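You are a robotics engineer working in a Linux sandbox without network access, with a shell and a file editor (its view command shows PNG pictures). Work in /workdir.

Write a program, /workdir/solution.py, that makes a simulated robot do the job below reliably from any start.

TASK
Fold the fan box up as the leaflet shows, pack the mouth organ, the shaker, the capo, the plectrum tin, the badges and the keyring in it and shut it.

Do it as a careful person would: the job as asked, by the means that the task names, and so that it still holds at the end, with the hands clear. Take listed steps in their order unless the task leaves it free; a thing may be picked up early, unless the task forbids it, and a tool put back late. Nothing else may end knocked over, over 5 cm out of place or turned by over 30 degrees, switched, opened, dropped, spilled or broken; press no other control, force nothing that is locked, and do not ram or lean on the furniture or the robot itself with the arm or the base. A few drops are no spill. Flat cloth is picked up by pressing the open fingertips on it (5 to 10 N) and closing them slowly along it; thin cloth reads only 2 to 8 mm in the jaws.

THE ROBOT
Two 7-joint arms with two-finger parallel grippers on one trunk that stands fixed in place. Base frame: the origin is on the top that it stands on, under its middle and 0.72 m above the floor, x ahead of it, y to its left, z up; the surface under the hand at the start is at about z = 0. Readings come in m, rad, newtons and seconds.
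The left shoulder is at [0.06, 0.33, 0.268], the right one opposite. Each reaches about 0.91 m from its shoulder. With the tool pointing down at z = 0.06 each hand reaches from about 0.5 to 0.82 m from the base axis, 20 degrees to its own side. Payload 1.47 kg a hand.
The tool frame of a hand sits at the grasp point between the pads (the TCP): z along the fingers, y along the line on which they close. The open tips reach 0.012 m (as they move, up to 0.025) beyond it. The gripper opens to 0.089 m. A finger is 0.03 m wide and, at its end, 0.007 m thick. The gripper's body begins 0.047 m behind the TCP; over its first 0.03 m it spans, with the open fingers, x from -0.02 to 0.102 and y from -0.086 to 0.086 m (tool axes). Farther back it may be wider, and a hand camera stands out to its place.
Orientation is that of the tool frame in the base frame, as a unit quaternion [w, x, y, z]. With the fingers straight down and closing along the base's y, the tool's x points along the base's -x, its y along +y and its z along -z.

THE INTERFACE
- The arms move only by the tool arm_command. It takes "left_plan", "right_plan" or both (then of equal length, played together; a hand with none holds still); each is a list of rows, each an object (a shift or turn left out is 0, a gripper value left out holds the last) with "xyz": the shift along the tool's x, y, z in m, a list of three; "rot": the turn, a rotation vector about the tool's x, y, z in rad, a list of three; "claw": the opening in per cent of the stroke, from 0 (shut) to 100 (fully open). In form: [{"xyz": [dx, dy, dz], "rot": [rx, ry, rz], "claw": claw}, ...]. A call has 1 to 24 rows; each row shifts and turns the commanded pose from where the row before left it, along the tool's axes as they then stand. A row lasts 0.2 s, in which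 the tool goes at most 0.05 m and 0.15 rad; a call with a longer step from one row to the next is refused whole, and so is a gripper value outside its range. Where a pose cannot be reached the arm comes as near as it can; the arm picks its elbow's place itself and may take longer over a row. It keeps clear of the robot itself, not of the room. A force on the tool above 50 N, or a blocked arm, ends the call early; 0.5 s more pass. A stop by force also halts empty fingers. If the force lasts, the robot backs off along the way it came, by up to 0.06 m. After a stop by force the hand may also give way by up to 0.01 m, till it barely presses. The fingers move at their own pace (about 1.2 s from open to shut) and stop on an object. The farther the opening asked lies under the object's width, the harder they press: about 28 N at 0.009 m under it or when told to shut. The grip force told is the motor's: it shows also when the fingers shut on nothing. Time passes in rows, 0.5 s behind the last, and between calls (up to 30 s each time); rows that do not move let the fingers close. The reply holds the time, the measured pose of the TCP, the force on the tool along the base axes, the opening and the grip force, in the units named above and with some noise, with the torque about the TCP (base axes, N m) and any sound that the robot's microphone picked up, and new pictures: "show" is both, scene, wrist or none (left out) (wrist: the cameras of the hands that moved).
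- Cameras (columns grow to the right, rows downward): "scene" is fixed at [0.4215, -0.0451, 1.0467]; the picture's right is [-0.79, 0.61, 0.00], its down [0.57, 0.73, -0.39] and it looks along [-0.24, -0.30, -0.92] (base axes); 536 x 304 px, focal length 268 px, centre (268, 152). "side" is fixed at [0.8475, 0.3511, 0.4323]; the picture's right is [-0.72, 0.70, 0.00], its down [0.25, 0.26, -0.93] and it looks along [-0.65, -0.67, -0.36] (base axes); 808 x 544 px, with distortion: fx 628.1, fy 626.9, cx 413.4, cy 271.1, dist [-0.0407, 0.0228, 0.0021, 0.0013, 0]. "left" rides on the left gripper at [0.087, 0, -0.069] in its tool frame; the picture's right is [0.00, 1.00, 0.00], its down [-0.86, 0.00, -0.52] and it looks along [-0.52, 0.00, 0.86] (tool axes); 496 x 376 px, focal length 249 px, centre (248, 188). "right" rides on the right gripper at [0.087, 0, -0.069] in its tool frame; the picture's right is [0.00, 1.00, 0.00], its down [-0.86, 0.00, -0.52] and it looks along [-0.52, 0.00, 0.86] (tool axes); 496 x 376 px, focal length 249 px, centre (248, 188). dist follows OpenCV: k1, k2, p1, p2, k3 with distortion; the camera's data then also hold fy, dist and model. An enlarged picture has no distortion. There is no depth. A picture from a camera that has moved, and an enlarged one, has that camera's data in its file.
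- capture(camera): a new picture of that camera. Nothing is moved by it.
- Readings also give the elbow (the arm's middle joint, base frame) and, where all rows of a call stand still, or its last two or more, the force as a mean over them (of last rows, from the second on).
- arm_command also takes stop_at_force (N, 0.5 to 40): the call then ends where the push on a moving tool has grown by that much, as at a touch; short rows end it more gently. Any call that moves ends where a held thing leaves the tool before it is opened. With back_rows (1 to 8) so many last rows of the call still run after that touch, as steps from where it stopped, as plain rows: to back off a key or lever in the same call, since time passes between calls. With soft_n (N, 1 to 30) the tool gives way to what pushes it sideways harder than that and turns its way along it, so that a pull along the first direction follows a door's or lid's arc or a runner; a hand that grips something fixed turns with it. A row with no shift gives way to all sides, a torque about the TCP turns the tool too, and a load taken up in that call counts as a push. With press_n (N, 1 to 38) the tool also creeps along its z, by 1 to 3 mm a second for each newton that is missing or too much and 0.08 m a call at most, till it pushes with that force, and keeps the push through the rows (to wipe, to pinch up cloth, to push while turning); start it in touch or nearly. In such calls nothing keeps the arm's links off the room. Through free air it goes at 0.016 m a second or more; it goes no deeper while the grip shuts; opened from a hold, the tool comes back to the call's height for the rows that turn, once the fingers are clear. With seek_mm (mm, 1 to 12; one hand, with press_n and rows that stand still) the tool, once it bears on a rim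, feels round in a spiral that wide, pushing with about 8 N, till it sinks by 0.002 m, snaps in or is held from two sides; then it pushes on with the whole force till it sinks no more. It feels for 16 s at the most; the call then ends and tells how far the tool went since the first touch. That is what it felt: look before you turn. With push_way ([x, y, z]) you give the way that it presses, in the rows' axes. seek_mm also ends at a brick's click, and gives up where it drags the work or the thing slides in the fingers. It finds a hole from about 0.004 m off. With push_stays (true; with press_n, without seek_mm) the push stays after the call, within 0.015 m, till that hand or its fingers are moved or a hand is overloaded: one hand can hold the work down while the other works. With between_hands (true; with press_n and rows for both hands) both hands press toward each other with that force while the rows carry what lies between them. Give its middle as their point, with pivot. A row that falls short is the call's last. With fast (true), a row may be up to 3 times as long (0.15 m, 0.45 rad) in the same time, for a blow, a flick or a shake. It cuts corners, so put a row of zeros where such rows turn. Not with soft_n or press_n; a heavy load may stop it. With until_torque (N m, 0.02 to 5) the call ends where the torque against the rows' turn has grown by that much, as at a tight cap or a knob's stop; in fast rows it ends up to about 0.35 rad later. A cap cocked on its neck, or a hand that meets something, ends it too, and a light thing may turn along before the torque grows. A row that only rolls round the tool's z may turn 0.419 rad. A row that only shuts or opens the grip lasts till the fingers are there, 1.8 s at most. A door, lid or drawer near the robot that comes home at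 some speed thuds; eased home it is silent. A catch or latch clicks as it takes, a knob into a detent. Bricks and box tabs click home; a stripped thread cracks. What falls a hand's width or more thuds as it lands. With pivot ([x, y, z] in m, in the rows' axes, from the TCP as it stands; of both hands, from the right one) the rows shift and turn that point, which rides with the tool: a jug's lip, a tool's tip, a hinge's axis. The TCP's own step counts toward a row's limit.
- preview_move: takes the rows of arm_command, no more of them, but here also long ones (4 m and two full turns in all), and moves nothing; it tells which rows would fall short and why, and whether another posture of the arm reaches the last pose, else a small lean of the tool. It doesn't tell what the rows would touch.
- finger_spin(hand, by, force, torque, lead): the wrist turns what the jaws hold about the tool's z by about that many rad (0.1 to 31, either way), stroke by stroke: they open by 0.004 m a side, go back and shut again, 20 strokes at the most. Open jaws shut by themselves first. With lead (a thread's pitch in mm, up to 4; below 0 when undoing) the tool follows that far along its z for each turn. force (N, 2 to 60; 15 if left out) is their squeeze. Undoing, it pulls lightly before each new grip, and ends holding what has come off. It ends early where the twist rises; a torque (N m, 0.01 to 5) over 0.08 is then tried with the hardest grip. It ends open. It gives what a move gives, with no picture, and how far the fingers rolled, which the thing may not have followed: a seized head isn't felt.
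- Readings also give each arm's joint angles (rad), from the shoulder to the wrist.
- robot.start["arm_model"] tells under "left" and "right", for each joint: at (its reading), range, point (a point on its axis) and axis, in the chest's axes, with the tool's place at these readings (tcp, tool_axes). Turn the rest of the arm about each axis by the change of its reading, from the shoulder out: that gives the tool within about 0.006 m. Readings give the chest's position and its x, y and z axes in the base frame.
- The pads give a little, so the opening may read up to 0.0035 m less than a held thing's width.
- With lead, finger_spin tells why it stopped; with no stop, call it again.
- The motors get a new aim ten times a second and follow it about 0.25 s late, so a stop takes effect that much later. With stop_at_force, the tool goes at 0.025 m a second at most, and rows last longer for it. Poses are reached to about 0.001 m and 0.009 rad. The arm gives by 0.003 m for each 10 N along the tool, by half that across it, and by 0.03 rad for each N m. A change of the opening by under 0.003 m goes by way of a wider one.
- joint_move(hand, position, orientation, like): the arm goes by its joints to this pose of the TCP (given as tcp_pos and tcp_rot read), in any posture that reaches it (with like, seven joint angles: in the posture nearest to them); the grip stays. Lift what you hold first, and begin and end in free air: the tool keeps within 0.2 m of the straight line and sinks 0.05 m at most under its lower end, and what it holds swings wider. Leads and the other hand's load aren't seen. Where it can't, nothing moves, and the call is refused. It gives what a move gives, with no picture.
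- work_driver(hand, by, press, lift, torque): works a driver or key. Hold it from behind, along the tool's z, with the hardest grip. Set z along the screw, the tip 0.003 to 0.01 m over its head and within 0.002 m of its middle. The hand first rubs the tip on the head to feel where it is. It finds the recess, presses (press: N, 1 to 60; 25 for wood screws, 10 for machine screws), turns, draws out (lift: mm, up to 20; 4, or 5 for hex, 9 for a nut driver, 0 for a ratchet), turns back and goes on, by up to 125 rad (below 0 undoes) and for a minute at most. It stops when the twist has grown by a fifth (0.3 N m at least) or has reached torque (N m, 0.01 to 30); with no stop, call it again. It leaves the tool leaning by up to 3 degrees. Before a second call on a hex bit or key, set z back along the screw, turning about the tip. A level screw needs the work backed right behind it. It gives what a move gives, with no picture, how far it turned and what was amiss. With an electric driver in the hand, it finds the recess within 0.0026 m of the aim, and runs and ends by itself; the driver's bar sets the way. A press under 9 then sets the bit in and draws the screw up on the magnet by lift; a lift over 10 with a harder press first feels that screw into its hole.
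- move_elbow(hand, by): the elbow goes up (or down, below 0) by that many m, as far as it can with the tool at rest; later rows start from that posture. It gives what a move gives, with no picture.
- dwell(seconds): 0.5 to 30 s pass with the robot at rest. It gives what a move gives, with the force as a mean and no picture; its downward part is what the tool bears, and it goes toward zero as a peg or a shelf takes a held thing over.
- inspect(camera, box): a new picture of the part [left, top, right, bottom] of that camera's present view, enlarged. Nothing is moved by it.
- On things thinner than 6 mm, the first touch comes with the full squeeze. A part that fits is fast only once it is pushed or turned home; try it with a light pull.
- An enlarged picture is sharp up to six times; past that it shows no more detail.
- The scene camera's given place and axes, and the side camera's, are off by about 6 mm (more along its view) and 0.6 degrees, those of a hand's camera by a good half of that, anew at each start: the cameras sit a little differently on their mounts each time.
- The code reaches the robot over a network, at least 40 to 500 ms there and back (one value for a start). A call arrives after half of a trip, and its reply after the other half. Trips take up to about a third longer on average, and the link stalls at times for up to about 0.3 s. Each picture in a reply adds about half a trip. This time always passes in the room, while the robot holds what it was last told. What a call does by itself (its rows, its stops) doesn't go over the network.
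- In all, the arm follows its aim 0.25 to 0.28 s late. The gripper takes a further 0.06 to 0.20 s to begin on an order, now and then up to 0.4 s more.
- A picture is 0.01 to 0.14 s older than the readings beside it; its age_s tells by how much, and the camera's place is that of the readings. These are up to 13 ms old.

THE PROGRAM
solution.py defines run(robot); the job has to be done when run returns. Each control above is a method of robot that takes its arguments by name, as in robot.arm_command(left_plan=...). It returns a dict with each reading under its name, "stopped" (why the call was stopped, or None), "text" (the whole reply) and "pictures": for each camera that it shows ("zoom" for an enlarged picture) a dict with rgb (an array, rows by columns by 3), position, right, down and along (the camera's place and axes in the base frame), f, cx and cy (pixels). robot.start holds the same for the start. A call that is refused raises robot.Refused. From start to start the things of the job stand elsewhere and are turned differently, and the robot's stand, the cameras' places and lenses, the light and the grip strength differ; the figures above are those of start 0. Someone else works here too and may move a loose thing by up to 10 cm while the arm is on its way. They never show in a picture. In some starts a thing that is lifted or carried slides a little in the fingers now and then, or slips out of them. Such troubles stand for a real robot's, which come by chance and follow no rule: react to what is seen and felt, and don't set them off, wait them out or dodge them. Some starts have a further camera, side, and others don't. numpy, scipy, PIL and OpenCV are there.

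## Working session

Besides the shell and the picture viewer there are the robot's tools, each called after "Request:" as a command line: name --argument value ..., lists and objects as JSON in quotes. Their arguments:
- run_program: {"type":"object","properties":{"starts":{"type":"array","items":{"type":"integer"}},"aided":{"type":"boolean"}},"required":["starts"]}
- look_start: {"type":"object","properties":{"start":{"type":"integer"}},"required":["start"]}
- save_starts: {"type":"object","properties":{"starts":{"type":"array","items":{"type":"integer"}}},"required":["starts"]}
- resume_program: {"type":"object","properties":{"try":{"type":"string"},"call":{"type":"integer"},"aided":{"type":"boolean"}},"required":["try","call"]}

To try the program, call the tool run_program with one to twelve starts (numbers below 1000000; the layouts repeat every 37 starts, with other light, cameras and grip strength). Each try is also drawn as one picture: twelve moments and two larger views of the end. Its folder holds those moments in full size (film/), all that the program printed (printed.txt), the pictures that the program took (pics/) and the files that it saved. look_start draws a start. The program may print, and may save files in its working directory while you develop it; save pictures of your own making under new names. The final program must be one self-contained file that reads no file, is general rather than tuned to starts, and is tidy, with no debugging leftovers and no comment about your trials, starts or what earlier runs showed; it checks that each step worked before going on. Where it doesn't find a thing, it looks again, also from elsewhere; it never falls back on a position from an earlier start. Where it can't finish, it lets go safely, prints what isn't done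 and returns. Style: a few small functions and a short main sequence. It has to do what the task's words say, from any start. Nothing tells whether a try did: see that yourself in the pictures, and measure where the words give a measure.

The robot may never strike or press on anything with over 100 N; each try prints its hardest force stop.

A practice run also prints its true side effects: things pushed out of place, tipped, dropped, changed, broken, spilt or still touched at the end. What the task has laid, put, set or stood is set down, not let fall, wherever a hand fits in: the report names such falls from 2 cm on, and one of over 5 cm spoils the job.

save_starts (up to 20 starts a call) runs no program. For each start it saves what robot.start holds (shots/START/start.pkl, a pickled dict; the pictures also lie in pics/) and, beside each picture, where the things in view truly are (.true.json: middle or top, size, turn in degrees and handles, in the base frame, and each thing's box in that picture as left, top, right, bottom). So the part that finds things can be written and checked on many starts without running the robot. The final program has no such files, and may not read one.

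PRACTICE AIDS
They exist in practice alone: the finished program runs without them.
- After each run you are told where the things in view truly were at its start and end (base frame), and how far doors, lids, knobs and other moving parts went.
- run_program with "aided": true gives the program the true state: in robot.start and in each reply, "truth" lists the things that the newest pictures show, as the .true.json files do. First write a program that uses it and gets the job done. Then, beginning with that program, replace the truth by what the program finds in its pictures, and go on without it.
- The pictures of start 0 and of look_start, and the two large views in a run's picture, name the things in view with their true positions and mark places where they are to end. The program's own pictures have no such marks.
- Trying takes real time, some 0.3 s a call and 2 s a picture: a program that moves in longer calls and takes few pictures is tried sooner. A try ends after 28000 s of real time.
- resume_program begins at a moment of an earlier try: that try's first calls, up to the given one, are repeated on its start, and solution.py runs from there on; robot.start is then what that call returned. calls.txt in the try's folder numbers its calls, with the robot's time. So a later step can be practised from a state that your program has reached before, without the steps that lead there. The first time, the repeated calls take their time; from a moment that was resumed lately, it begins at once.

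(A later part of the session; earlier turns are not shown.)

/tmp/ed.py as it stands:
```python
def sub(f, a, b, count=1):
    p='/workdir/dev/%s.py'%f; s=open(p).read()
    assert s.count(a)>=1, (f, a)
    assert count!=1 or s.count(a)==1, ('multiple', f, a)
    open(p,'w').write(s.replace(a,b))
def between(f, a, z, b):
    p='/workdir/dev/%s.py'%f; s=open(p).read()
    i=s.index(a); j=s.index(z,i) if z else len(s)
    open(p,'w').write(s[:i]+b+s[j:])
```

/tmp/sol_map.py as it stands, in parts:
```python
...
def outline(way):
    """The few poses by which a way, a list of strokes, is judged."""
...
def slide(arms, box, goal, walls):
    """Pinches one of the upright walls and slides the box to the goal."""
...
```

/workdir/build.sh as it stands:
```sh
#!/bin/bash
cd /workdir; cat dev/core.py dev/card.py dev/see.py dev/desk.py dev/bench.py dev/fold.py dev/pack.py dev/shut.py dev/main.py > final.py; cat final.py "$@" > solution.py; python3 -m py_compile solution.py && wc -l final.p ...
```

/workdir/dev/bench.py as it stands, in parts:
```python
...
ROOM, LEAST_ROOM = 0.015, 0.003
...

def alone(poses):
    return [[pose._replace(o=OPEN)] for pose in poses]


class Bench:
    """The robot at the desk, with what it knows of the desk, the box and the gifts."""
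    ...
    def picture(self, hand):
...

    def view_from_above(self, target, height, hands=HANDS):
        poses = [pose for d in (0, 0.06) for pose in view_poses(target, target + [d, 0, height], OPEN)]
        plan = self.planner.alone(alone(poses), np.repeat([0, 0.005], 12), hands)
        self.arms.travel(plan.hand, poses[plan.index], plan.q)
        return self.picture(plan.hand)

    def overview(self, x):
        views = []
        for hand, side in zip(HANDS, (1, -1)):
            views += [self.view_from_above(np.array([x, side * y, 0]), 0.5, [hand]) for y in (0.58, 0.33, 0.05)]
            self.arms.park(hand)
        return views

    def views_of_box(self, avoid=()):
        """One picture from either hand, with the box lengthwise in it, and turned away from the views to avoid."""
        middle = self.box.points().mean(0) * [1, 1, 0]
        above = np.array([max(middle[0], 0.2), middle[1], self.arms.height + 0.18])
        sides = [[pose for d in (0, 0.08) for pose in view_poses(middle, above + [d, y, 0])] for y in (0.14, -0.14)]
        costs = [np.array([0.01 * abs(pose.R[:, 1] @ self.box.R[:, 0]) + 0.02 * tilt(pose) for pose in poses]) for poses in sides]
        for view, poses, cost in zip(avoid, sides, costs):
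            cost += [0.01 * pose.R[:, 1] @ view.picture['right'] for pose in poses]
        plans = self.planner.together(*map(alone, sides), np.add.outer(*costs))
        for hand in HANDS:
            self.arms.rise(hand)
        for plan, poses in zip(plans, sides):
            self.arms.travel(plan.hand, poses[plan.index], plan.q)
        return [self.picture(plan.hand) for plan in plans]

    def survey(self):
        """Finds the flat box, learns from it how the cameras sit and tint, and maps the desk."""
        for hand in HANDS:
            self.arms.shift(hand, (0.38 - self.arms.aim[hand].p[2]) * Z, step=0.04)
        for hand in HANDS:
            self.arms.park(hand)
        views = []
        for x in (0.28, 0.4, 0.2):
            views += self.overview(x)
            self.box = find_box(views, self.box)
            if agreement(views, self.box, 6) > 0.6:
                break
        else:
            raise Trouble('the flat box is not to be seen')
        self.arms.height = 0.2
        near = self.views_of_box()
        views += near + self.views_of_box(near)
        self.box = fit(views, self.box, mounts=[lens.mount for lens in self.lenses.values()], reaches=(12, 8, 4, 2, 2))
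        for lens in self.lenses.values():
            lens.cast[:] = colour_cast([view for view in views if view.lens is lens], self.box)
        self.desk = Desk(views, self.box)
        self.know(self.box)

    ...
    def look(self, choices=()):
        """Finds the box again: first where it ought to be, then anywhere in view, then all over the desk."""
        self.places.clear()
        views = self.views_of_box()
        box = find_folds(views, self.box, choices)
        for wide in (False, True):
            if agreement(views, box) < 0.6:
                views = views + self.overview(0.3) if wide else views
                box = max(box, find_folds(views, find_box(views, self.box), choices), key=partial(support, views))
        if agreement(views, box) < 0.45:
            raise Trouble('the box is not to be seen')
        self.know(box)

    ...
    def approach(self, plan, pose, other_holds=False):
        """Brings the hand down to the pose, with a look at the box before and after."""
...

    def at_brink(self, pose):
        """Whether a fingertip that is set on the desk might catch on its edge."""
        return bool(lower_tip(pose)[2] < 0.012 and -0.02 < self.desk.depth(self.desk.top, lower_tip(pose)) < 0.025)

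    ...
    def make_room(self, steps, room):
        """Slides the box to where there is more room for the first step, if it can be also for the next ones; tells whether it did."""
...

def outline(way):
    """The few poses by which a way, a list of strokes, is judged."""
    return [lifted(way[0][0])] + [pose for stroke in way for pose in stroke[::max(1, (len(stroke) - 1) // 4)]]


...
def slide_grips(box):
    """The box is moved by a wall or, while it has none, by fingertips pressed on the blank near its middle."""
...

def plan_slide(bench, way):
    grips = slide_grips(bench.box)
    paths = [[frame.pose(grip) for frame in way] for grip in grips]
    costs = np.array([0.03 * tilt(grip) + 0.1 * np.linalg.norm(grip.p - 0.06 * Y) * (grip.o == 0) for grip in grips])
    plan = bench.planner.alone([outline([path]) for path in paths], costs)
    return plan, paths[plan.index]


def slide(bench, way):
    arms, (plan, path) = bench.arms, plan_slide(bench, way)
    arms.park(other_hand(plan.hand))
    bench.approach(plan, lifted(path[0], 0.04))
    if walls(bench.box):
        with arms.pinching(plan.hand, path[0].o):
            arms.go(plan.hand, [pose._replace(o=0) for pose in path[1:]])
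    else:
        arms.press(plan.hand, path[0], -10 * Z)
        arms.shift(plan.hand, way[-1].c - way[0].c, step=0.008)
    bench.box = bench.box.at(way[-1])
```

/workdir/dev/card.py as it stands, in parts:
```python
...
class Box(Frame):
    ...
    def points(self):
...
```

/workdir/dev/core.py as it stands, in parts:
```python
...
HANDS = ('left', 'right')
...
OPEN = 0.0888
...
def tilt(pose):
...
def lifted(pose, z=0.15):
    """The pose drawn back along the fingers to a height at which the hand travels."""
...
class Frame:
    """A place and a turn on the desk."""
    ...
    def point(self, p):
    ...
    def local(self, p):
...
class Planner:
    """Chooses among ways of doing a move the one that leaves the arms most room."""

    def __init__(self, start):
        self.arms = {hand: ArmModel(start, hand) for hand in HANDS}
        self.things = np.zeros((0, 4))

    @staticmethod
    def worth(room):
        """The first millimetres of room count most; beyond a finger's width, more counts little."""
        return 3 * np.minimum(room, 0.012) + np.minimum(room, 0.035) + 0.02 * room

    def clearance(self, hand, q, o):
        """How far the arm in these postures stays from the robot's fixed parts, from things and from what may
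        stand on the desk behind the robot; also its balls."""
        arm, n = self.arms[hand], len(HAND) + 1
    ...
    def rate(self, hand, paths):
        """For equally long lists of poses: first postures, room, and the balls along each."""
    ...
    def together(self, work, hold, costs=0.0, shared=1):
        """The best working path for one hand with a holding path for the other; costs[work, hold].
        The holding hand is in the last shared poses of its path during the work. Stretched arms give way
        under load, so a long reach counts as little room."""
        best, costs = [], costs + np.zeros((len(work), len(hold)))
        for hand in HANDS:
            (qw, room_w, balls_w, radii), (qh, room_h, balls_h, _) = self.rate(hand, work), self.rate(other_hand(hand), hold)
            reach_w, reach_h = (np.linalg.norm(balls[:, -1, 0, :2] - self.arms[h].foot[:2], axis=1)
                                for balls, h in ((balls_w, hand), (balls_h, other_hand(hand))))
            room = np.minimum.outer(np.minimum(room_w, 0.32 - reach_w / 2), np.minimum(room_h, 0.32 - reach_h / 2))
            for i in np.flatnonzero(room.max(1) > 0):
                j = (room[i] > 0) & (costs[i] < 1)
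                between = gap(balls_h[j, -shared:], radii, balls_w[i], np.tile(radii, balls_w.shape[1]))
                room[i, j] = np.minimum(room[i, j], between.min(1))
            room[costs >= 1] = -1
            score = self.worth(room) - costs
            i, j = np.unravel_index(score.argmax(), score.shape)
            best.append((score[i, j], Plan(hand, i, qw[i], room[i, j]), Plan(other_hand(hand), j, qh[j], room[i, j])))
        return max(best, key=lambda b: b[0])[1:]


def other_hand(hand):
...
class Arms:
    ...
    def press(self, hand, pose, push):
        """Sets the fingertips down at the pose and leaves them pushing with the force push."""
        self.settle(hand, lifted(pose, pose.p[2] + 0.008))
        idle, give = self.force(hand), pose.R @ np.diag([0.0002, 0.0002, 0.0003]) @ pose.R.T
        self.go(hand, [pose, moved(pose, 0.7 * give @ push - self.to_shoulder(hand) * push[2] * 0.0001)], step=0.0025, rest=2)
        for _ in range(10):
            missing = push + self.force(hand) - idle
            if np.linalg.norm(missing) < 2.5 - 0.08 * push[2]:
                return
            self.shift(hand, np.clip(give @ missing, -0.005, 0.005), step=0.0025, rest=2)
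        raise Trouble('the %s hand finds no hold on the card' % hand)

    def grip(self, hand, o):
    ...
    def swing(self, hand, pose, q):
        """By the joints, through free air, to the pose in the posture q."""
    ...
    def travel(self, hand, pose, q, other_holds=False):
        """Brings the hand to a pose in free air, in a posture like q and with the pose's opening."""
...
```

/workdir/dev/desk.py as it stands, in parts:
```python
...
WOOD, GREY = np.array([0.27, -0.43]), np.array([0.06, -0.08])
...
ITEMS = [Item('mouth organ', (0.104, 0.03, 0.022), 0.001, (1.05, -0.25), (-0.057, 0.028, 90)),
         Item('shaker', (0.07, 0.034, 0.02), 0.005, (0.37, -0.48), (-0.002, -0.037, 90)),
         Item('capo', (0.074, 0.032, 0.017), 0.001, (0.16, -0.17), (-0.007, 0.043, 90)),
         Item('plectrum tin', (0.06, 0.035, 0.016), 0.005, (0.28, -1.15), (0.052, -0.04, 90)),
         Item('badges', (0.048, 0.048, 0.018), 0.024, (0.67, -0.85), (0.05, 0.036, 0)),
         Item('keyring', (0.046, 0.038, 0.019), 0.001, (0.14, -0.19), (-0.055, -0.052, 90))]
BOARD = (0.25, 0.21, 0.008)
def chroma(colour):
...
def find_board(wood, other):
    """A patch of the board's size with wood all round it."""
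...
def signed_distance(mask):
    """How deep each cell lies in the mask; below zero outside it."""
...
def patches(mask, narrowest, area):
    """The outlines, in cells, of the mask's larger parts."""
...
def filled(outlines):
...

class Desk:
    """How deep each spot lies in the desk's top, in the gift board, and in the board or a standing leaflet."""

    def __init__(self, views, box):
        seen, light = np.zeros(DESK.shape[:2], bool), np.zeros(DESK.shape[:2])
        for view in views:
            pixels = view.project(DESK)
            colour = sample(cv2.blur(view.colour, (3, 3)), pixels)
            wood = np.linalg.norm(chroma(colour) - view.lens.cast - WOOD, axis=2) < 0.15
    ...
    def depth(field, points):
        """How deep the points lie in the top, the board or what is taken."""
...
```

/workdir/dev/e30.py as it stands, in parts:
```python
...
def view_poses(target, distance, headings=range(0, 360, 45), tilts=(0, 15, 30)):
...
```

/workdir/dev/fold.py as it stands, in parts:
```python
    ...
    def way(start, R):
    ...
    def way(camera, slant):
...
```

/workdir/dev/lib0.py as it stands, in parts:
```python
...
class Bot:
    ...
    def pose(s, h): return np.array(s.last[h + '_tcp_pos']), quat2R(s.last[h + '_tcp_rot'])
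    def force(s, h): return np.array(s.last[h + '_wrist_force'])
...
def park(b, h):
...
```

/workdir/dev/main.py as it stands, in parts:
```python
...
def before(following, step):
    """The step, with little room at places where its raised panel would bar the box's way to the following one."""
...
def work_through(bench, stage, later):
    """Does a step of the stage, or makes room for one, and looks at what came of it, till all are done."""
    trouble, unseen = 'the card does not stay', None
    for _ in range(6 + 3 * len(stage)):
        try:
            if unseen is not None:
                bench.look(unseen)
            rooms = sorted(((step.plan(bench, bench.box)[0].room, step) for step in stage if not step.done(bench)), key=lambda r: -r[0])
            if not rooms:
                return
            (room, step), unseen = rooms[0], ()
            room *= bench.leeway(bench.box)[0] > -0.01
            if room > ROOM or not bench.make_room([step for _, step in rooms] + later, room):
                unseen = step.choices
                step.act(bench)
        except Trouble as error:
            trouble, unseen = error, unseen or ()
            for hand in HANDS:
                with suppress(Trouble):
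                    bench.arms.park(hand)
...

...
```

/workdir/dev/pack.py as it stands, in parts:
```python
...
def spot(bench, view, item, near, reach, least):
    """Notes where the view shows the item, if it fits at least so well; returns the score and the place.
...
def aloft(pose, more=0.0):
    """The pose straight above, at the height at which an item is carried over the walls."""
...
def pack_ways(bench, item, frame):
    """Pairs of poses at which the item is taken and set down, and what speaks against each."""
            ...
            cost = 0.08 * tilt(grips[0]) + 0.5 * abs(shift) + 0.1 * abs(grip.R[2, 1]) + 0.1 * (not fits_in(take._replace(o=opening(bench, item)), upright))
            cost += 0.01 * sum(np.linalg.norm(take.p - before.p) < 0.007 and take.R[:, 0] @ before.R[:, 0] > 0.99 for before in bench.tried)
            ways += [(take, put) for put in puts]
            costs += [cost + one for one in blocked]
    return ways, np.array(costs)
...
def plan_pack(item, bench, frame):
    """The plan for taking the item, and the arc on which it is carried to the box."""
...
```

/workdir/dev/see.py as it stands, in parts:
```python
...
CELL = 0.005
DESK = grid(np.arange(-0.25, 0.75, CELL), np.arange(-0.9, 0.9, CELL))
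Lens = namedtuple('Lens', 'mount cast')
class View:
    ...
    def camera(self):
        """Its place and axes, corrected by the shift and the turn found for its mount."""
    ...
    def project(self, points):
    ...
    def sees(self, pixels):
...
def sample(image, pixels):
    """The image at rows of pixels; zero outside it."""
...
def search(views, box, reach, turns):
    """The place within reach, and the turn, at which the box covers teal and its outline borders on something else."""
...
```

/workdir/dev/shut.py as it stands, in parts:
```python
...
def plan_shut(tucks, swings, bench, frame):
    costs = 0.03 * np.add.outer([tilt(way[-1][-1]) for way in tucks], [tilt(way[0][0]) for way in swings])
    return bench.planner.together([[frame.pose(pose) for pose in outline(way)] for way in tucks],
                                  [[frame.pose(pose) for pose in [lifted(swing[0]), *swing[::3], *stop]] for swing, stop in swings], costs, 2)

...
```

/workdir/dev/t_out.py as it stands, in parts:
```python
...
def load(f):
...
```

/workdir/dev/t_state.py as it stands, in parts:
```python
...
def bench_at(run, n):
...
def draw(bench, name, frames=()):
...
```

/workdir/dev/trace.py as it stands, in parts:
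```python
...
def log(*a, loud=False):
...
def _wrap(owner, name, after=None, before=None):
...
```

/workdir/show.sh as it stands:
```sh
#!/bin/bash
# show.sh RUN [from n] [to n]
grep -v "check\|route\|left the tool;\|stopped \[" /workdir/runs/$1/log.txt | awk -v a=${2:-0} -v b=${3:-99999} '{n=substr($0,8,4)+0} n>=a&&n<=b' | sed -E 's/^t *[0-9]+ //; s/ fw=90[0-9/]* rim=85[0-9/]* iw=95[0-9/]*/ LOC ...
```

```bash
cd /workdir && grep -E "^n(97[0-9]|98[0-9]|101[0-9]|102[0-4]) " runs/069_start20/moves.txt | sed -E 's/F\[[^]]*\]//g' | cut -c1-150; sed -n '1008,1028p' runs/069_start20/calls.txt; grep -E "^n(4[3-9]|5[0-6]) " runs/069_start26/moves.txt | cut -c1-190; ./show.sh 069_start26 28 100 | cut -c1-150; grep -E "STAGE|END" runs/069_start20/log.txt | cut -c1-100
```

```text
n970 t2135 arm_c ['l1'] l p[0.0866 0.621  0.2437]  o0.0889 | r p[ 0.233  -0.0145  0.3436]  o0.0890
n971 t2137 joint l l p[0.3302 0.4799 0.3601]  o0.0889 | r p[ 0.233  -0.0146  0.3436]  o0.0890
n972 t2140 joint r l p[0.3302 0.48   0.36  ]  o0.0889 | r p[0.2857 0.2488 0.2428]  o0.0890
n973 t2141 arm_c ['r1'] l p[0.3303 0.4799 0.36  ]  o0.0889 | r p[0.2857 0.249  0.2428]  o0.0500
n975 t2143 arm_c ['r2'] l p[0.3303 0.4799 0.3599]  o0.0889 | r p[0.2707 0.2491 0.2038]  o0.0500
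n976 t2150 arm_c ['r6'] l p[0.3303 0.4799 0.36  ]  o0.0889 | r p[0.2168 0.2446 0.0506]  o0.0500
n978 t2152 arm_c ['r1'] l p[0.3303 0.4799 0.36  ]  o0.0889 | r p[0.2173 0.2447 0.0521]  o0.0095
n979 t2154 arm_c ['r8'] l p[0.3303 0.4799 0.36  ]  o0.0889 | r p[0.2159 0.2852 0.052 ]  o0.0098
n980 t2156 arm_c ['r1'] l p[0.3303 0.4799 0.36  ]  o0.0889 | r p[0.2156 0.2849 0.0522]  o0.0498
n981 t2158 arm_c ['r6'] l p[0.3303 0.4799 0.36  ]  o0.0889 | r p[0.2768 0.2895 0.2243]  o0.0498
n982 t2159 arm_c ['r1'] l p[0.3303 0.4799 0.3599]  o0.0889 | r p[0.2758 0.2883 0.2282]  o0.0498
n983 t2160 arm_c ['r1'] l p[0.3303 0.4799 0.36  ]  o0.0889 | r p[0.2767 0.2884 0.2313]  o0.0498
n984 t2162 arm_c ['r1'] l p[0.3303 0.4799 0.3599]  o0.0889 | r p[0.2758 0.2865 0.2427]  o0.0498
n985 t2165 joint r l p[0.3303 0.4799 0.3599]  o0.0889 | r p[ 0.3295 -0.4803  0.3597]  o0.0498
n986 t2170 joint l l p[0.2408 0.224  0.3487]  o0.0889 | r p[ 0.3302 -0.4803  0.3599]  o0.0498
n987 t2172 joint r l p[0.2408 0.2241 0.3488]  o0.0889 | r p[0.2321 0.0253 0.3419]  o0.0498
n1010 t2234 joint l l p[0.092  0.6174 0.2251]  o0.0405 | r p[ 0.3299 -0.4801  0.3603]  o0.0498
n1011 t2236 arm_c ['l1'] l p[0.0924 0.6174 0.2249]  o0.0883 | r p[ 0.3299 -0.4801  0.3603]  o0.0498
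n1013 t2267 arm_c ['l1'] l p[0.0886 0.6205 0.2419]  o0.0883 | r p[ 0.3298 -0.4801  0.3603]  o0.0498
n1014 t2269 joint l l p[0.3306 0.4798 0.3597]  o0.0883 | r p[ 0.3298 -0.4802  0.3602]  o0.0498
n1015 t2270 joint r l p[0.3304 0.4802 0.3594]  o0.0883 | r p[ 0.3298 -0.4801  0.3603]  o0.0498
n1016 t2275 joint l l p[0.2469 0.2213 0.3475]  o0.0883 | r p[ 0.3298 -0.4801  0.3603]  o0.0498
n1017 t2278 joint r l p[0.2471 0.2214 0.3476]  o0.0883 | r p[0.2386 0.0236 0.3407]  o0.0498
n1020 t2284 joint l l p[0.0925 0.6176 0.2254]  o0.0883 | r p[0.2388 0.0235 0.3407]  o0.0498
n1022 t2315 arm_c ['l1'] l p[0.0869 0.6199 0.2407]  o0.0883 | r p[0.2388 0.0234 0.3407]  o0.0498
n1023 t2317 joint l l p[0.3307 0.4796 0.3599]  o0.0883 | r p[0.2388 0.0233 0.3407]  o0.0498
n1024 t2321 joint r l p[0.3306 0.4799 0.3598]  o0.0883 | r p[ 0.3295 -0.4807  0.36  ]  o0.0498
1008 2226.6 s arm_command
1009 2226.7 s capture
1010 2233.9 s joint_move
1011 2235.6 s arm_command
1012 2235.7 s capture
1013 2266.6 s arm_command
1014 2268.9 s joint_move
1015 2270.3 s joint_move
1016 2275.1 s joint_move
1017 2278.0 s joint_move
1018 2278.1 s capture
1019 2278.3 s capture
1020 2283.8 s joint_move
1021 2283.9 s capture
1022 2314.8 s arm_command
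1023 2317.0 s joint_move
1024 2320.6 s joint_move
1025 2325.5 s joint_move
1026 2328.5 s joint_move
1027 2328.6 s capture
1028 2328.8 s capture
n43 t128 joint r l p[0.3258 0.3292 0.2542] F[ 0.2  0.4 -0.5] o0.0000 | r p[0.3258 0.1167 0.2537] F[ 0.  -0.1 -1.1] o0.0887
n46 t135 joint r l p[0.3259 0.3291 0.2542] F[-0.2 -0.9 -0.2] o0.0000 | r p[0.2074 0.1306 0.1503] F[0.1 0.3 0.1] o0.0887
n47 t137 arm_c ['r1'] l p[0.3259 0.3291 0.2542] F[0.08 0.15 0.03] o0.0000 | r p[0.2076 0.1304 0.1502] F[-0.25 -0.26 -0.17] o0.0000
n49 t139 arm_c ['r2'] l p[0.3258 0.3291 0.2542] F[0.7 0.4 0.5] o0.0000 | r p[0.2302 0.1302 0.1093] F[-0.2  0.4  0. ] o0.0000
n50 t143 arm_c ['r3'] l p[0.3259 0.3291 0.2542] F[0.8 0.4 0.6] o0.0000 | r p[0.2722 0.1306 0.0409] F[-0.5 -0.8 -1.1] o0.0000
n52 t145 arm_c ['r4'] l p[0.3259 0.3291 0.2542] F[-0.05 -0.08 -0.05] o0.0000 | r p[0.2719 0.1308 0.04  ] F[-0.14 -0.3  -0.28] o0.0000
n53 t148 arm_c ['r9'] l p[0.3259 0.3291 0.2543] F[ 0.17 -0.29  0.3 ] o0.0000 | r p[0.2757 0.1318 0.0312] F[-1.83 -0.75  9.88] o0.0000
n54 t150 arm_c ['r5'] l p[0.3259 0.3292 0.2542] F[-0.11  0.15 -0.48] o0.0000 | r p[0.2762 0.1326 0.0315] F[-5.68 -7.75 22.97] o0.0000
n55 t152 joint l l p[0.3304 0.4801 0.3601] F[0.3 0.  0.2] o0.0000 | r p[0.2763 0.1327 0.0315] F[-0.7 -0.4  1.4] o0.0000
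n56 t154 arm_c ['r4'] l p[0.3303 0.4801 0.36  ] F[-0.1  0.5 -0.1] o0.0000 | r p[0.2076 0.13   0.1492] F[ 1.1 -0.2 -0.6] o0.0000
n 28 box (0.252, 0.284, 0.4) a0.98 
n 28 STAGE ['r side', 'l side']
n 28 station ['r side', 'l side', 'r front ear'] 0.020 (0.320, 0.160, 0.4)
n 45 box (0.305, 0.182, 1.4) a0.94 
n 45 plan l 3 8 room 0.019
n 54 TROUBLE the r hand was stopped row 5 the force on the tool passed its limit a
n 61 box (0.306, 0.183, 1.3) a0.96 
n 61 plan l 0 20 room 0.016
n 84 edge 0.005 [16.39 -0.1 0.06]
t  78 n 28 STAGE ['right side', 'left side'] real 111
t 587 n272 STAGE ['right front ear', 'left front ear'] real 675
t 722 n335 STAGE ['right back ear', 'left back ear'] real 804
t 870 n405 STAGE ['front wall'] real 954
t 938 n441 STAGE ['inner wall'] real 1100
t 975 n459 STAGE ['right side', 'left side'] real 1142
t1055 n503 STAGE ['tabs'] real 1224
t1254 n617 STAGE ['right back ear', 'left back ear'] real 1443
t1349 n667 STAGE ['right wing', 'left wing'] real 1551
t1661 n796 STAGE ['flap'] real 1996
t1709 n825 STAGE ['back wall'] real 2054
t1799 n868 STAGE ['mouth organ'] real 2157
t1927 n906 STAGE ['shaker'] real 2702
t1976 n924 STAGE ['capo'] real 2750
t2227 n1009 STAGE ['plectrum tin'] real 3248
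t2675 n1087 END real 5009
```

Request:
save_starts --starts '[20,21,22,23,24,25,26]'

```text
shots/20: start.pkl, pics/000_scene.true.json, pics/000_right.true.json, pics/000_left.true.json, pics/000_side.true.json
shots/21: start.pkl, pics/000_scene.true.json, pics/000_right.true.json, pics/000_left.true.json, pics/000_side.true.json
shots/22: start.pkl, pics/000_scene.true.json, pics/000_right.true.json, pics/000_left.true.json, pics/000_side.true.json
shots/23: start.pkl, pics/000_scene.true.json, pics/000_right.true.json, pics/000_left.true.json, pics/000_side.true.json
shots/24: start.pkl, pics/000_scene.true.json, pics/000_right.true.json, pics/000_left.true.json, pics/000_side.true.json
shots/25: start.pkl, pics/000_scene.true.json, pics/000_right.true.json, pics/000_left.true.json, pics/000_side.true.json
shots/26: start.pkl, pics/000_scene.true.json, pics/000_right.true.json, pics/000_left.true.json, pics/000_side.true.json
```

```bash
cd /workdir && grep -E "^n(3[4-9]|40) " runs/069_start22/moves.txt | cut -c1-190; python3 - <<'E'
import re,glob,numpy as np,pickle
for f in sorted(glob.glob('/workdir/runs/06[689]_start*/log.txt')):
    L=open(f).read().split('\n'); box=None; goal=None; out=[]; flat=True; slides=0
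    for l in L:
        m=re.search(r'  box \(([-\d.]+), ([-\d.]+), ([-\d.]+)\)(.*)',l)
        if m:
            b=np.array([float(m[1]),float(m[2])])
            if goal is not None and box is not None and np.linalg.norm(b-box)>0.004:
                slides+=1
                if flat: out.append('%.2f/%.2f'%(np.linalg.norm(b-box),np.linalg.norm(goal-box)))
            box,goal=b,None; flat=not re.search(r'[rl]s=[5-9]\d|LOCK',m[4])
        m=re.search(r'station .* \(([-\d.]+), ([-\d.]+), ',l)
        if m: goal=np.array([float(m[1]),float(m[2])])
        if ' plan ' in l or ' take ' in l: goal=None
    fs=sorted(glob.glob(f[:-7]+'*_state.pkl'))
    cast=[l[1].round(2).tolist() for l in pickle.load(open(fs[0],'rb'))['lenses'].values()] if fs else ''
    print(f.split('/')[-2], slides, out[:6], cast)
E
cat dev/t_seq.py; cat sq.sh; cat dev/seqall.py
```

```text
n34 t116 arm_c ['l3'] l p[0.2051 0.0152 0.0387] F[ 0.2 -0.3 -0.4] o0.0000 | r p[ 0.3303 -0.4802  0.3598] F[-1.2 -0.2  0.7] o0.0887
n36 t118 arm_c ['l4'] l p[0.2042 0.0155 0.036 ] F[0.54 0.04 0.3 ] o0.0000 | r p[ 0.3303 -0.4802  0.3599] F[ 0.04  0.05 -0.02] o0.0887
n37 t120 arm_c ['l7'] l p[0.2014 0.0149 0.0277] F[ 0.91 -0.61  2.12] o0.0000 | r p[ 0.3303 -0.4802  0.3599] F[ 0.09  0.2  -0.03] o0.0887
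n38 t122 arm_c ['l3'] l p[0.2016 0.0148 0.0271] F[-0.83  1.23  7.96] o0.0000 | r p[ 0.3302 -0.4802  0.3599] F[-0.1   0.06 -0.16] o0.0887
n39 t126 arm_c ['l20'] l p[ 0.2214 -0.1398  0.0272] F[0.8 4.8 8.6] o0.0000 | r p[ 0.3302 -0.4802  0.3599] F[-0.6  0.7  1. ] o0.0887
n40 t128 arm_c ['l4'] l p[ 0.2463 -0.14    0.1509] F[0.  0.4 0.8] o0.0000 | r p[ 0.3303 -0.4802  0.3598] F[ 0.1 -0.5  1. ] o0.0887
066_start0 4 [] [[-0.02, -0.02], [-0.02, -0.02]]
066_start10 12 [] [[0.02, -0.02], [0.03, -0.02]]
066_start12 4 [] [[0.03, -0.03], [0.03, -0.03]]
066_start15 4 ['0.37/0.42'] [[-0.02, 0.05], [-0.02, 0.06]]
066_start16 3 [] [[-0.04, 0.04], [0.0, 0.06]]
066_start17 6 [] [[0.02, -0.02], [0.02, -0.02]]
066_start18 6 ['0.09/0.12'] [[0.07, -0.01], [0.03, 0.03]]
066_start4 7 ['0.21/0.23'] [[0.06, -0.01], [0.0, 0.02]]
066_start6 3 [] [[-0.03, 0.02], [-0.08, 0.06]]
066_start7 3 [] [[-0.0, 0.0], [-0.03, 0.01]]
066_start8 5 ['0.07/0.10'] [[-0.0, 0.05], [-0.07, 0.1]]
068_start13 5 [] [[0.03, 0.03], [-0.11, 0.14]]
068_start19 6 [] [[0.0, -0.01], [0.04, -0.03]]
068_start3 6 ['0.10/0.15'] [[0.05, -0.05], [-0.0, 0.0]]
068_start4 9 ['0.19/0.24'] [[0.05, -0.01], [-0.01, 0.02]]
068_start7 6 [] [[-0.01, 0.01], [-0.03, 0.01]]
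068_start8 5 ['0.07/0.10'] [[-0.0, 0.05], [-0.06, 0.09]]
069_start20 17 ['0.19/0.28', '0.09/0.12', '0.06/0.08', '0.01/0.02'] [[0.01, -0.03], [0.06, -0.06]]
069_start21 5 ['0.14/0.19'] [[0.04, -0.01], [0.08, -0.01]]
069_start22 11 ['0.10/0.16', '0.07/0.09', '0.01/0.02', '0.02/0.03', '0.02/0.03', '0.02/0.03'] [[0.02, -0.02], [0.02, -0.03]]
069_start23 0 [] 
069_start24 10 ['0.04/0.07', '0.09/0.14'] [[0.01, -0.03], [0.03, 0.01]]
069_start25 2 [] [[0.07, -0.04], [-0.03, -0.0]]
069_start26 7 ['0.12/0.14'] [[0.03, -0.01], [-0.08, 0.08]]
import pickle, json, glob, types, sys, time
exec(open('/workdir/final.py').read())
Frame.__repr__ = lambda f: '(%.3f, %.3f, %.0f)' % (f.c[0], f.c[1], f.yaw)
AFTER = {'right side': {'right side': 93, 'right front ear': -42, 'right back ear': -42}, 'left side': {'left side': 93, 'left front ear': -42, 'left back ear': -42},
  **{s + e: {s + e: 85} for s in ('right', 'left') for e in (' front ear', ' back ear')},
  'front wall': {'front wall': 42}, 'inner wall': {'front wall': 42, 'rim': 18, 'inner wall': 46}, 'tabs': {'front wall': 90, 'rim': 85, 'inner wall': 94},
  'right wing': {'right wing': 101}, 'left wing': {'left wing': 101}, 'flap': {'flap': 44}, 'back wall': {'back wall': 35, 'lid': 12}, 'lid': {'back wall': 88, 'lid': 93, 'flap': 87}}
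def bench_of(n):
    st = pickle.load(open('/workdir/shots/%d/start.pkl' % n, 'rb'))
    d, b, truth = pickle.load(open('/tmp/desk%d.pkl' % n, 'rb'))
    bench = Bench(types.SimpleNamespace(start=st)); bench.desk = Desk.__new__(Desk); bench.desk.__dict__.update(d)
    bench.know(Box(*b))
    for it in ITEMS:
        t = truth.get(it.name)
        if t: bench.places[it] = Frame(*t['centre'][:2], t['yaw'])
    return bench
def sequence(n):
    bench = bench_of(n); todo = stages(); del todo[17]; out = ['start %d %s' % (n, bench.box)]; t00 = time.time(); slides = 0
    while todo:
        stage = list(todo.pop(0)); tries = 0
        while stage:
            rooms = sorted([(s.plan(bench, bench.box)[0].room, s) for s in stage], key=lambda r: -r[0]); room, step = rooms[0]
            goal = None
            if room <= ROOM:
                global slide
                got = []; slide = lambda b, way: got.append(way[-1]); t0 = time.time()
                try: bench.make_room([s for _, s in rooms] + sum(todo, []), room)
                except Trouble: got.append(0)
            if room > ROOM or not got:
                out.append('%s %.3f' % (step.name, room)); stage.remove(step)
                if not (step.name.endswith(('side', 'back ear')) and bench.box[step.name] > 0): bench.know(bench.box.folded(AFTER.get(step.name, {})))
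            else:
                goal = got[0]
                out.append('\n   (%.3f) SLIDE %s %.0fs' % (room, goal, time.time() - t0)); tries += 1; slides += 1
                if not goal or tries > 3: out.append('FAIL ' + step.name); stage.remove(step); bench.know(bench.box.folded(AFTER.get(step.name, {})))
                else: bench.know(bench.box.at(goal))
    print(' | '.join(out), '\n   slides', slides, 'time %.0f' % (time.time() - t00), flush=True)
if __name__ == '__main__':
    for n in sys.argv[1:]: sequence(int(n))
#!/bin/bash
export OMP_NUM_THREADS=1 OPENBLAS_NUM_THREADS=1
python3 /tmp/seqall.py $1 > /tmp/s1.txt 2>&1 & python3 /tmp/seqall.py $2 > /tmp/s2.txt 2>&1; wait
cat /tmp/s1.txt /tmp/s2.txt | sed -E 's/right /r/g; s/left /l/g; s/front ear/fe/g; s/back ear/be/g; s/SLIDE \((0\.[0-9]{2})0, (-?0\.[0-9]{2})0,/SL (\1 \2/g; s/0\.0([0-9][0-9]) \|/\1/g; s/mouth |plectrum | wall//g' | tr -d '\n' | sed -E 's/start/\nstart/g; s/  +/ /g'
exec(open('/workdir/dev/t_state.py').read())
_bench_of = bench_of
def bench_of(n):
    runs = sorted(glob.glob('/workdir/runs/06[1-9]_start%d' % n))
    runs = [r for r in runs if glob.glob(r + '/00[0-4]?_state.pkl')]
    if not runs: return _bench_of(n)
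    run = os.path.basename(runs[-1]); first = int(os.path.basename(sorted(glob.glob(runs[-1] + '/*_state.pkl'))[0])[:4])
    b = bench_at(run, first)
    for it in ITEMS:
        t = b.truth.get(it.name)
        if t: b.places[it] = Frame(*t['centre'][:2], t['yaw'])
    return b
for n in sys.argv[1:]: sequence(int(n))
```

```bash
cd /workdir && mkdir -p keep/069 && cp dev/{core,card,see,desk,bench,fold,pack,shut,main,trace}.py keep/069/ && cat > /tmp/t1.py <<'E'
exec(open('/workdir/dev/t_state.py').read())
def truth_of(n):
    T={}
    for f in glob.glob('/workdir/shots/%d/pics/*.true.json'%n):
        j=json.load(open(f)); j=j if isinstance(j,list) else j.get('things', j)
        for t in j: T[t['name']]=t
    return T
T=truth_of(20)
for n in (868,924,1009):
    b=bench_at('069_start20',n)
    for it in ITEMS: b.places[it]=Frame(*T[it.name]['centre'][:2],T[it.name]['yaw'])
    print(n,b.box,b.arms.height)
    for item in ITEMS:
        t0=time.time()
        frame=b.box; planner=b.planner; ways,costs=pack_ways(b,item,frame)
        things, lid = planner.things, [[*frame.point(p), 0.01] for p in b.box.local(b.box.points()[::3]) if p[2] > 0.06]
        planner.things, o = np.vstack([b.desk.sheet_balls, *lid]), item.size[1] + 0.016
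        hand='left'
        (first, taking, *_), (last, putting, *_) = (planner.rate(hand, [[one._replace(o=o) for one in (aloft(pose), pose, lifted(pose))] for pose in poses]) for poses in zip(*ways))
        postures = np.linspace(first, last, 11)
        carrying = planner.clearance(hand, postures.reshape(-1, 7), np.full(postures.size // 7, o))[0].reshape(11, -1).min(0)
        room=np.min([taking,putting,carrying],0)-(costs>=1); planner.things=things
        k=room.argmax(); t1=time.time(); p=plan_pack(item,b,frame)[0]
        print('  ',item.name,len(ways),'best take %.3f put %.3f carry %.3f cost %.3f'%(taking[k],putting[k],carrying[k],costs[k]),'| max take %.3f put %.3f'%(taking.max(),putting[costs<1].max()),'| chosen %.3f cost %.3f'%(p.room,costs[p.index]),'%.2fs'%(time.time()-t1))
draw(b,'/tmp/d.png')
E
OMP_NUM_THREADS=1 python3 /tmp/t1.py
```

```text
868 (0.299, -0.080, 193) 0.2462952915847686
   mouth organ 216 best take -0.031 put 0.005 carry -0.030 cost 0.032 | max take 0.097 put 0.009 | chosen -0.031 cost 0.032 0.40s
   shaker 216 best take -0.004 put 0.025 carry -0.028 cost 0.028 | max take 0.113 put 0.055 | chosen -0.032 cost 0.002 0.39s
   capo 216 best take 0.053 put 0.007 carry -0.039 cost 0.019 | max take 0.096 put 0.054 | chosen -0.039 cost 0.019 0.40s
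   plectrum tin 216 best take -0.015 put -0.007 carry -0.024 cost 0.013 | max take 0.111 put 0.071 | chosen -0.024 cost 0.013 0.40s
   badges 288 best take 0.108 put 0.039 carry -0.040 cost 0.002 | max take 0.111 put 0.048 | chosen -0.040 cost 0.002 0.52s
   keyring 216 best take -0.035 put -0.001 carry -0.041 cost 0.019 | max take 0.112 put 0.004 | chosen -0.043 cost 0.006 0.40s
924 (0.218, 0.122, 183) 0.24487227323040117
   mouth organ 216 best take 0.021 put 0.029 carry 0.017 cost 0.034 | max take 0.097 put 0.036 | chosen 0.017 cost 0.034 0.40s
   shaker 216 best take 0.077 put 0.041 carry 0.048 cost 0.019 | max take 0.113 put 0.069 | chosen 0.039 cost 0.002 0.39s
   capo 216 best take 0.041 put 0.048 carry 0.024 cost 0.029 | max take 0.096 put 0.054 | chosen 0.011 cost 0.002 0.39s
   plectrum tin 216 best take 0.019 put 0.026 carry 0.024 cost 0.026 | max take 0.111 put 0.044 | chosen 0.011 cost 0.002 0.39s
   badges 288 best take 0.026 put 0.006 carry 0.005 cost 0.023 | max take 0.111 put 0.056 | chosen -0.001 cost 0.002 0.49s
   keyring 216 best take 0.036 put 0.015 carry 0.018 cost 0.019 | max take 0.112 put 0.018 | chosen 0.012 cost 0.000 0.39s
1009 (0.224, 0.198, 185) 0.2418948291167123
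   mouth organ 216 best take 0.010 put 0.012 carry 0.012 cost 0.034 | max take 0.097 put 0.012 | chosen 0.008 cost 0.016 0.38s
   shaker 216 best take 0.069 put 0.041 carry 0.056 cost 0.032 | max take 0.113 put 0.041 | chosen 0.027 cost 0.006 0.40s
   capo 216 best take 0.053 put 0.050 carry 0.045 cost 0.019 | max take 0.096 put 0.050 | chosen 0.045 cost 0.019 0.39s
   plectrum tin 216 best take 0.014 put 0.014 carry 0.014 cost 0.037 | max take 0.111 put 0.016 | chosen 0.013 cost 0.030 0.40s
   badges 288 best take 0.067 put 0.042 carry 0.030 cost 0.012 | max take 0.111 put 0.042 | chosen 0.029 cost 0.006 0.48s
   keyring 216 best take 0.028 put 0.019 carry 0.046 cost 0.028 | max take 0.112 put 0.019 | chosen 0.016 cost 0.002 0.38s
```

View /workdir/runs/069_start20/film.png

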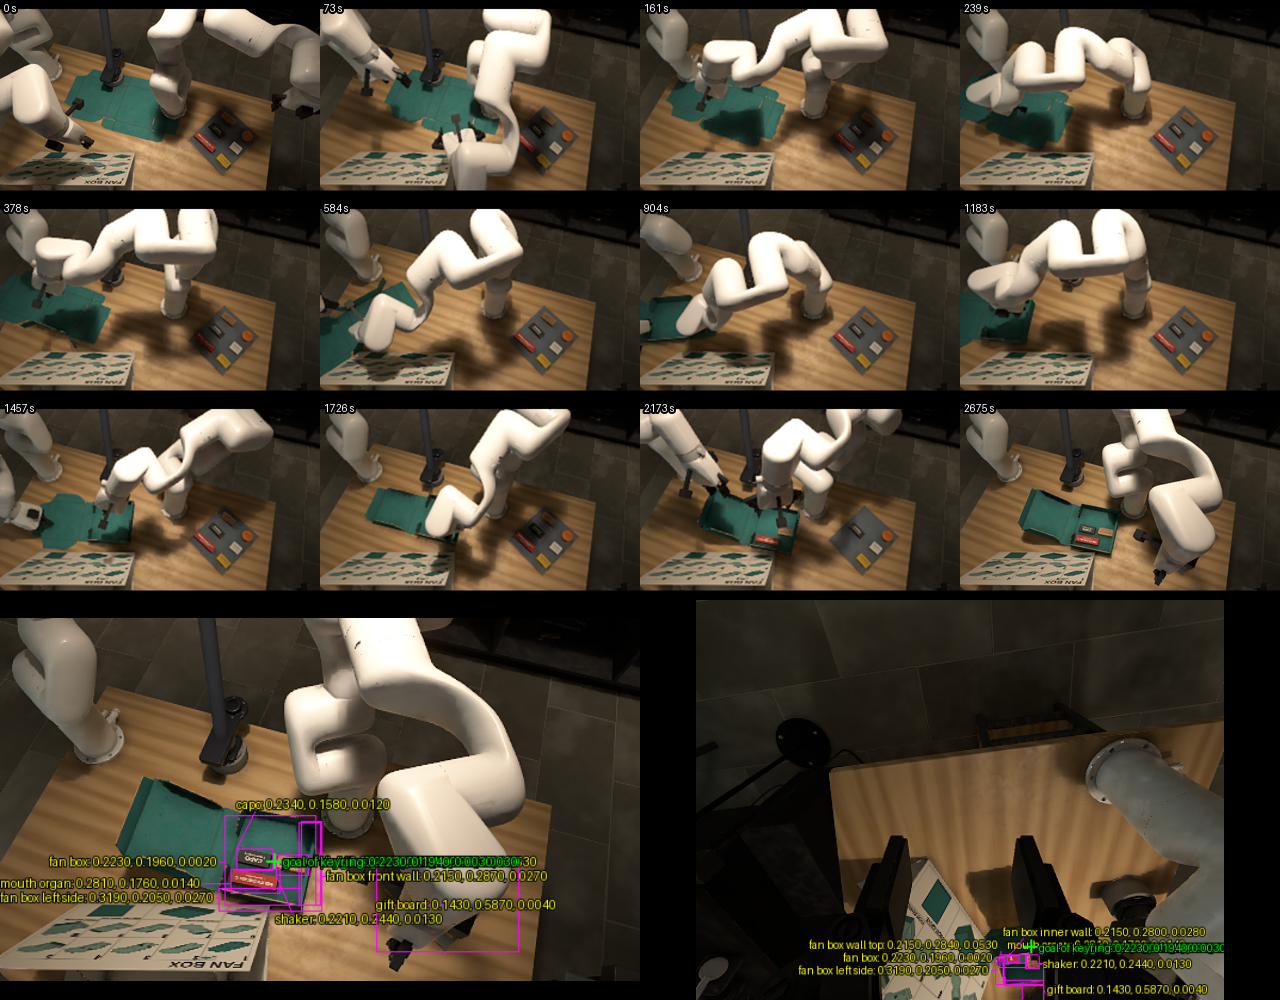

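```bash
cd /workdir && cp /tmp/ed.py dev/ed.py && python3 - <<'E'
exec(open('/tmp/ed.py').read())
# press
sub('core', """        for _ in range(10):
            missing = push + self.force(hand) - idle""", """        for _ in range(16):
            missing = push + self.force(hand) - idle""")
sub('core', "np.clip(give @ missing, -0.005, 0.005)", "np.clip(give @ missing, -0.0025, 0.0025)")
# hysteresis
sub('main', """    trouble, unseen = 'the card does not stay', None
    for _ in range(6 + 3 * len(stage)):""", """    trouble, unseen, slides = 'the card does not stay', None, 0
    for _ in range(8 + 4 * len(stage)):""")
sub('main', """            if room > ROOM or not bench.make_room([step for _, step in rooms] + later, room):
                unseen = step.choices
""", """            enough, slides = max(0.01 * 0.6 ** slides, LEAST_ROOM), slides + 1
            if room > enough or not bench.make_room([step for _, step in rooms] + later, room):
                unseen, slides = step.choices, 0
""")
sub('main', '''"""Does a step of the stage, or makes room for one, and looks at what came of it, till all are done."""''',
 '''"""Does a step of the stage, or makes room for one, and looks at what came of it, till all are done.
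    With every slide that has been made for a step, less room will do."""''')
# hover heights
sub('bench', '''def outline(way):
    """The few poses by which a way, a list of strokes, is judged."""
    return [lifted(way[0][0])] +''', '''def outline(way, height=0.15):
    """The few poses by which a way, a list of strokes that is begun from this height, is judged."""
    return [lifted(way[0][0], height)] +''')
between('bench', "def plan_slide(", "def slide(", '''def plan_slide(bench, way):
    grips, height = slide_grips(bench.box), bench.arms.height
    paths = [[frame.pose(grip) for frame in way] for grip in grips]
    costs = [0.03 * tilt(grip) + 0.1 * np.linalg.norm(grip.p - 0.06 * Y) * (grip.o == 0) + bench.doubt(path[0]) for grip, path in zip(grips, paths)]
    plan = bench.planner.alone([outline([path, [lifted(path[-1], height)]], height) for path in paths], np.array(costs))
    return plan, paths[plan.index]


''')
sub('bench', """    arms.park(other_hand(plan.hand))
    bench.approach(plan, lifted(path[0], 0.04))""", """    arms.park(other_hand(plan.hand))
    bench.tried.append(path[0])
    bench.approach(plan, lifted(path[0], 0.04))""")
sub('bench', "way[-1].c - way[0].c, step=0.008)", "way[-1].c - way[0].c, step=0.014)")
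sub('bench', """    def at_brink(self, pose):""", '''    def doubt(self, grip):
        """What speaks against a grip that has been tried before."""
        return 0.01 * sum(np.linalg.norm(grip.p - before.p) < 0.007 and grip.R[:, 0] @ before.R[:, 0] > 0.99 for before in self.tried)

    def at_brink(self, pose):''')
sub('pack', """            cost += 0.01 * sum(np.linalg.norm(take.p - before.p) < 0.007 and take.R[:, 0] @ before.R[:, 0] > 0.99 for before in bench.tried)
""", "")
sub('pack', "costs += [cost + one for one in blocked]", "costs += [cost + bench.doubt(take) + one for one in blocked]")
sub('pack', """        (first, taking, *_), (last, putting, *_) = (
            planner.rate(hand, [[one._replace(o=o) for one in (aloft(pose), pose, lifted(pose))] for pose in poses]) for poses in zip(*ways))
""", """        (first, taking, *_), (last, putting, *_) = (planner.rate(hand, some) for some in paths)
""")
sub('pack', """    for hand in HANDS:
        (first, taking""", """    paths = [[[one._replace(o=o) for one in (aloft(pose), pose, lifted(pose, bench.arms.height))] for pose in poses] for poses in zip(*ways)]
    for hand in HANDS:
        (first, taking""")
sub('shut', """    return bench.planner.together([[frame.pose(pose) for pose in outline(way)] for way in tucks],
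                                  [[frame.pose(pose) for pose in [lifted(swing[0]), *swing[::3], *stop]] for swing, stop in swings], costs, 2)""",
"""    paths = [outline(way, bench.arms.height) for way in tucks], [[lifted(swing[0], bench.arms.height), *swing[::3], *stop] for swing, stop in swings]
    return bench.planner.together(*([[frame.pose(pose) for pose in path] for path in some] for some in paths), costs, 2)""")
# survey
sub('see', "np.arange(-0.25, 0.75, CELL)", "np.arange(-0.25, 1.15, CELL)")
between('desk', "class Desk:", "    @staticmethod", '''def wood_light(views):
    """Which spots the views show at all, and how bright they show them as wood."""
    seen, light = np.zeros(DESK.shape[:2], bool), np.zeros(DESK.shape[:2])
    for view in views:
        pixels = view.project(DESK)
        colour, near = sample(cv2.blur(view.colour, (3, 3)), pixels), view.sees(pixels) & (DESK[..., 0] < view.camera()[0][0] + 0.48)
        wood = np.linalg.norm(chroma(colour) - view.lens.cast - WOOD, axis=2) < 0.15
        seen, light = seen | near, np.maximum(light, near * wood * np.exp(colour[..., 1]))
    return seen, light


def desk_top(light):
    """How deep each spot lies in the rectangle round the well-lit wood."""
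    lit = filled(patches(light > 0.45 * np.percentile(light[light > 0], 75), 0.025, 0.03))
    rows, columns = (np.flatnonzero(lit.sum(axis) * CELL > 0.08) for axis in (1, 0))
    top = np.zeros_like(lit)
    top[rows[0]:rows[-1] + 1, columns[0]:columns[-1] + 1] = True
    return signed_distance(top)


class Desk:
    """How deep each spot lies in the desk's top, in the gift board, and in the board or a standing leaflet."""

    def __init__(self, views, box):
        seen, light = wood_light(views)
        other = seen & (light == 0) & (cdist(DESK.reshape(-1, 3), box.points()[::2]).min(1).reshape(seen.shape) > 0.02)
        board = find_board(light > 0, other)
        self.top, self.middle_of_board = desk_top(light), board.c
        self.board = signed_distance((abs(board.local(DESK)) < np.array(BOARD) / 2).all(2))
        sheets = signed_distance(filled([cv2.convexHull(c) for c in patches(other & (self.top > 0.015) & (self.board < -0.03), 0.02, 0.008)]))
        self.taken, self.sheet_balls = np.maximum(self.board, sheets), self.leaning_balls(sheets, box)
        self.board_balls = np.array([[*p, 0.033] for p in DESK[::7, ::7][self.board[::7, ::7] > 0.01]])

    def leaning_balls(self, sheets, box):
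        """Balls all over the leaflets before the robot; they stand along the desk and lean back from the box."""
        across = (X, Y)[np.ptp(DESK[self.top > 0], axis=0)[:2].argmin()]
        feet = [DESK[i, j] for outline in patches(sheets > 0, CELL, 0) for j, i in outline[::4, 0] if DESK[i, j, 0] > 0.1]
        return np.array([[*(foot + z * (Z + back / 2)), 0.02] for foot in feet for back in [across * np.sign(across @ (foot - box.c))]
                         if self.depth(sheets, foot + 0.02 * back) > self.depth(sheets, foot - 0.02 * back)
                         for z in np.arange(0.02, 0.28, 0.04)]).reshape(-1, 4)

''')
between('bench', "    def view_from_above(", "    def views_of_box(", '''    def view_from_above(self, target, height, hands=HANDS):
        poses = [pose for d in (0, 0.06, -0.1) for pose in view_poses(target, target + [d, 0, height], OPEN)]
        plan = self.planner.alone(alone(poses), np.repeat([0, 0.005, 0.02], 12), hands)
        self.arms.travel(plan.hand, poses[plan.index], plan.q)
        return self.picture(plan.hand)

    def overview(self, spots):
        views = []
        for hand, side in zip(HANDS, (1, -1)):
            views += [self.view_from_above(np.array([x, y, 0]), 0.5, [hand]) for x, y in spots if y * side > 0]
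            self.arms.park(hand)
        return views

''')
sub('bench', "views += self.overview(x)", "views += self.overview(near_spots(x))")
sub('bench', "        self.desk = Desk(views, self.box)\n", "        self.desk = Desk(views + self.overview(far_spots(desk_top(wood_light(views)[1]))), self.box)\n")
sub('bench', "views + self.overview(0.3) if wide", "views + self.overview(near_spots(0.3)) if wide")
sub('bench', "def alone(poses):", '''def near_spots(x):
    return [(x, y) for y in (0.33, 0.05, -0.33, -0.05)]


def far_spots(top):
    """Where the desk runs on: to the robot's sides, or else ahead of it."""
    return [(0.28, y) for y in (0.58, -0.58) if Desk.depth(top, (0.28, y, 0)) > -0.03] or [(0.65, 0.15), (0.65, -0.15)]


def alone(poses):''')
E
cat > dev/survey_only.py <<'E'

_ALL = []
_wrap(Bench, 'picture', after=lambda v, b, hand: _ALL.append((hand, v)))
def run(robot):
    bench = Bench(robot)
    try:
        bench.survey()
        v = bench.view_from_above(bench.desk.middle_of_board, 0.32)
        print([(it.name[:4], round(float(s), 2), p) for it in ITEMS for s, p in [spot(bench, v, it, bench.desk.middle_of_board, 0.2, 0.6)]])
    except Exception: print(_tb.format_exc()[-600:])
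    _pickle.dump(dict(views=[(h, v.picture, v.clear.astype(np.float16)) for h, v in _ALL], lenses={h: tuple(l) for h, l in bench.lenses.items()}, box=(*bench.box.c[:2], bench.box.yaw)), open('survey.pkl', 'wb'))
E
./build.sh dev/trace.py dev/survey_only.py; python3 - <<'E'
import glob,pickle,numpy as np
for f in sorted(glob.glob('/workdir/runs/06[689]_start*/00[0-4]?_state.pkl')):
    d=pickle.load(open(f,'rb'))['desk']
    if d:
        i,j=np.nonzero(d['top']>0); print(f.split('/')[-2][4:], 'x %.2f %.2f y %.2f %.2f'%(i.min()*.005-.25,i.max()*.005-.25,j.min()*.005-.9,j.max()*.005-.9), len(d['sheet_balls']), end=' | ')
E
```

```text
1725 final.py
start0 x -0.21 0.51 y -0.80 0.40 0 | start10 x -0.06 0.66 y -0.45 0.76 329 | start12 x -0.22 0.52 y -0.45 0.75 0 | start15 x -0.06 0.69 y -0.45 0.75 259 | start16 x -0.25 0.51 y -0.40 0.81 0 | start17 x -0.20 0.52 y -0.45 0.75 0 | start18 x -0.25 0.36 y -0.74 0.45 0 | start4 x -0.06 0.73 y -0.45 0.75 252 | start6 x -0.21 0.51 y -0.45 0.75 0 | start7 x -0.21 0.51 y -0.40 0.80 0 | start8 x -0.25 0.46 y -0.45 0.76 0 | start13 x -0.18 0.51 y -0.45 0.76 0 | start19 x -0.06 0.65 y -0.46 0.75 266 | start3 x -0.14 0.46 y -0.40 0.80 0 | start4 x -0.06 0.67 y -0.45 0.76 252 | start7 x -0.19 0.51 y -0.40 0.80 0 | start8 x -0.25 0.46 y -0.46 0.76 0 | start20 x -0.11 0.58 y -0.40 0.80 259 | start21 x -0.25 0.41 y -0.80 0.40 0 | start22 x -0.06 0.68 y -0.45 0.74 259 | start24 x -0.06 0.63 y -0.45 0.75 280 | start25 x -0.20 0.51 y -0.41 0.80 0 | start26 x -0.15 0.51 y -0.40 0.80 0 | 
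```

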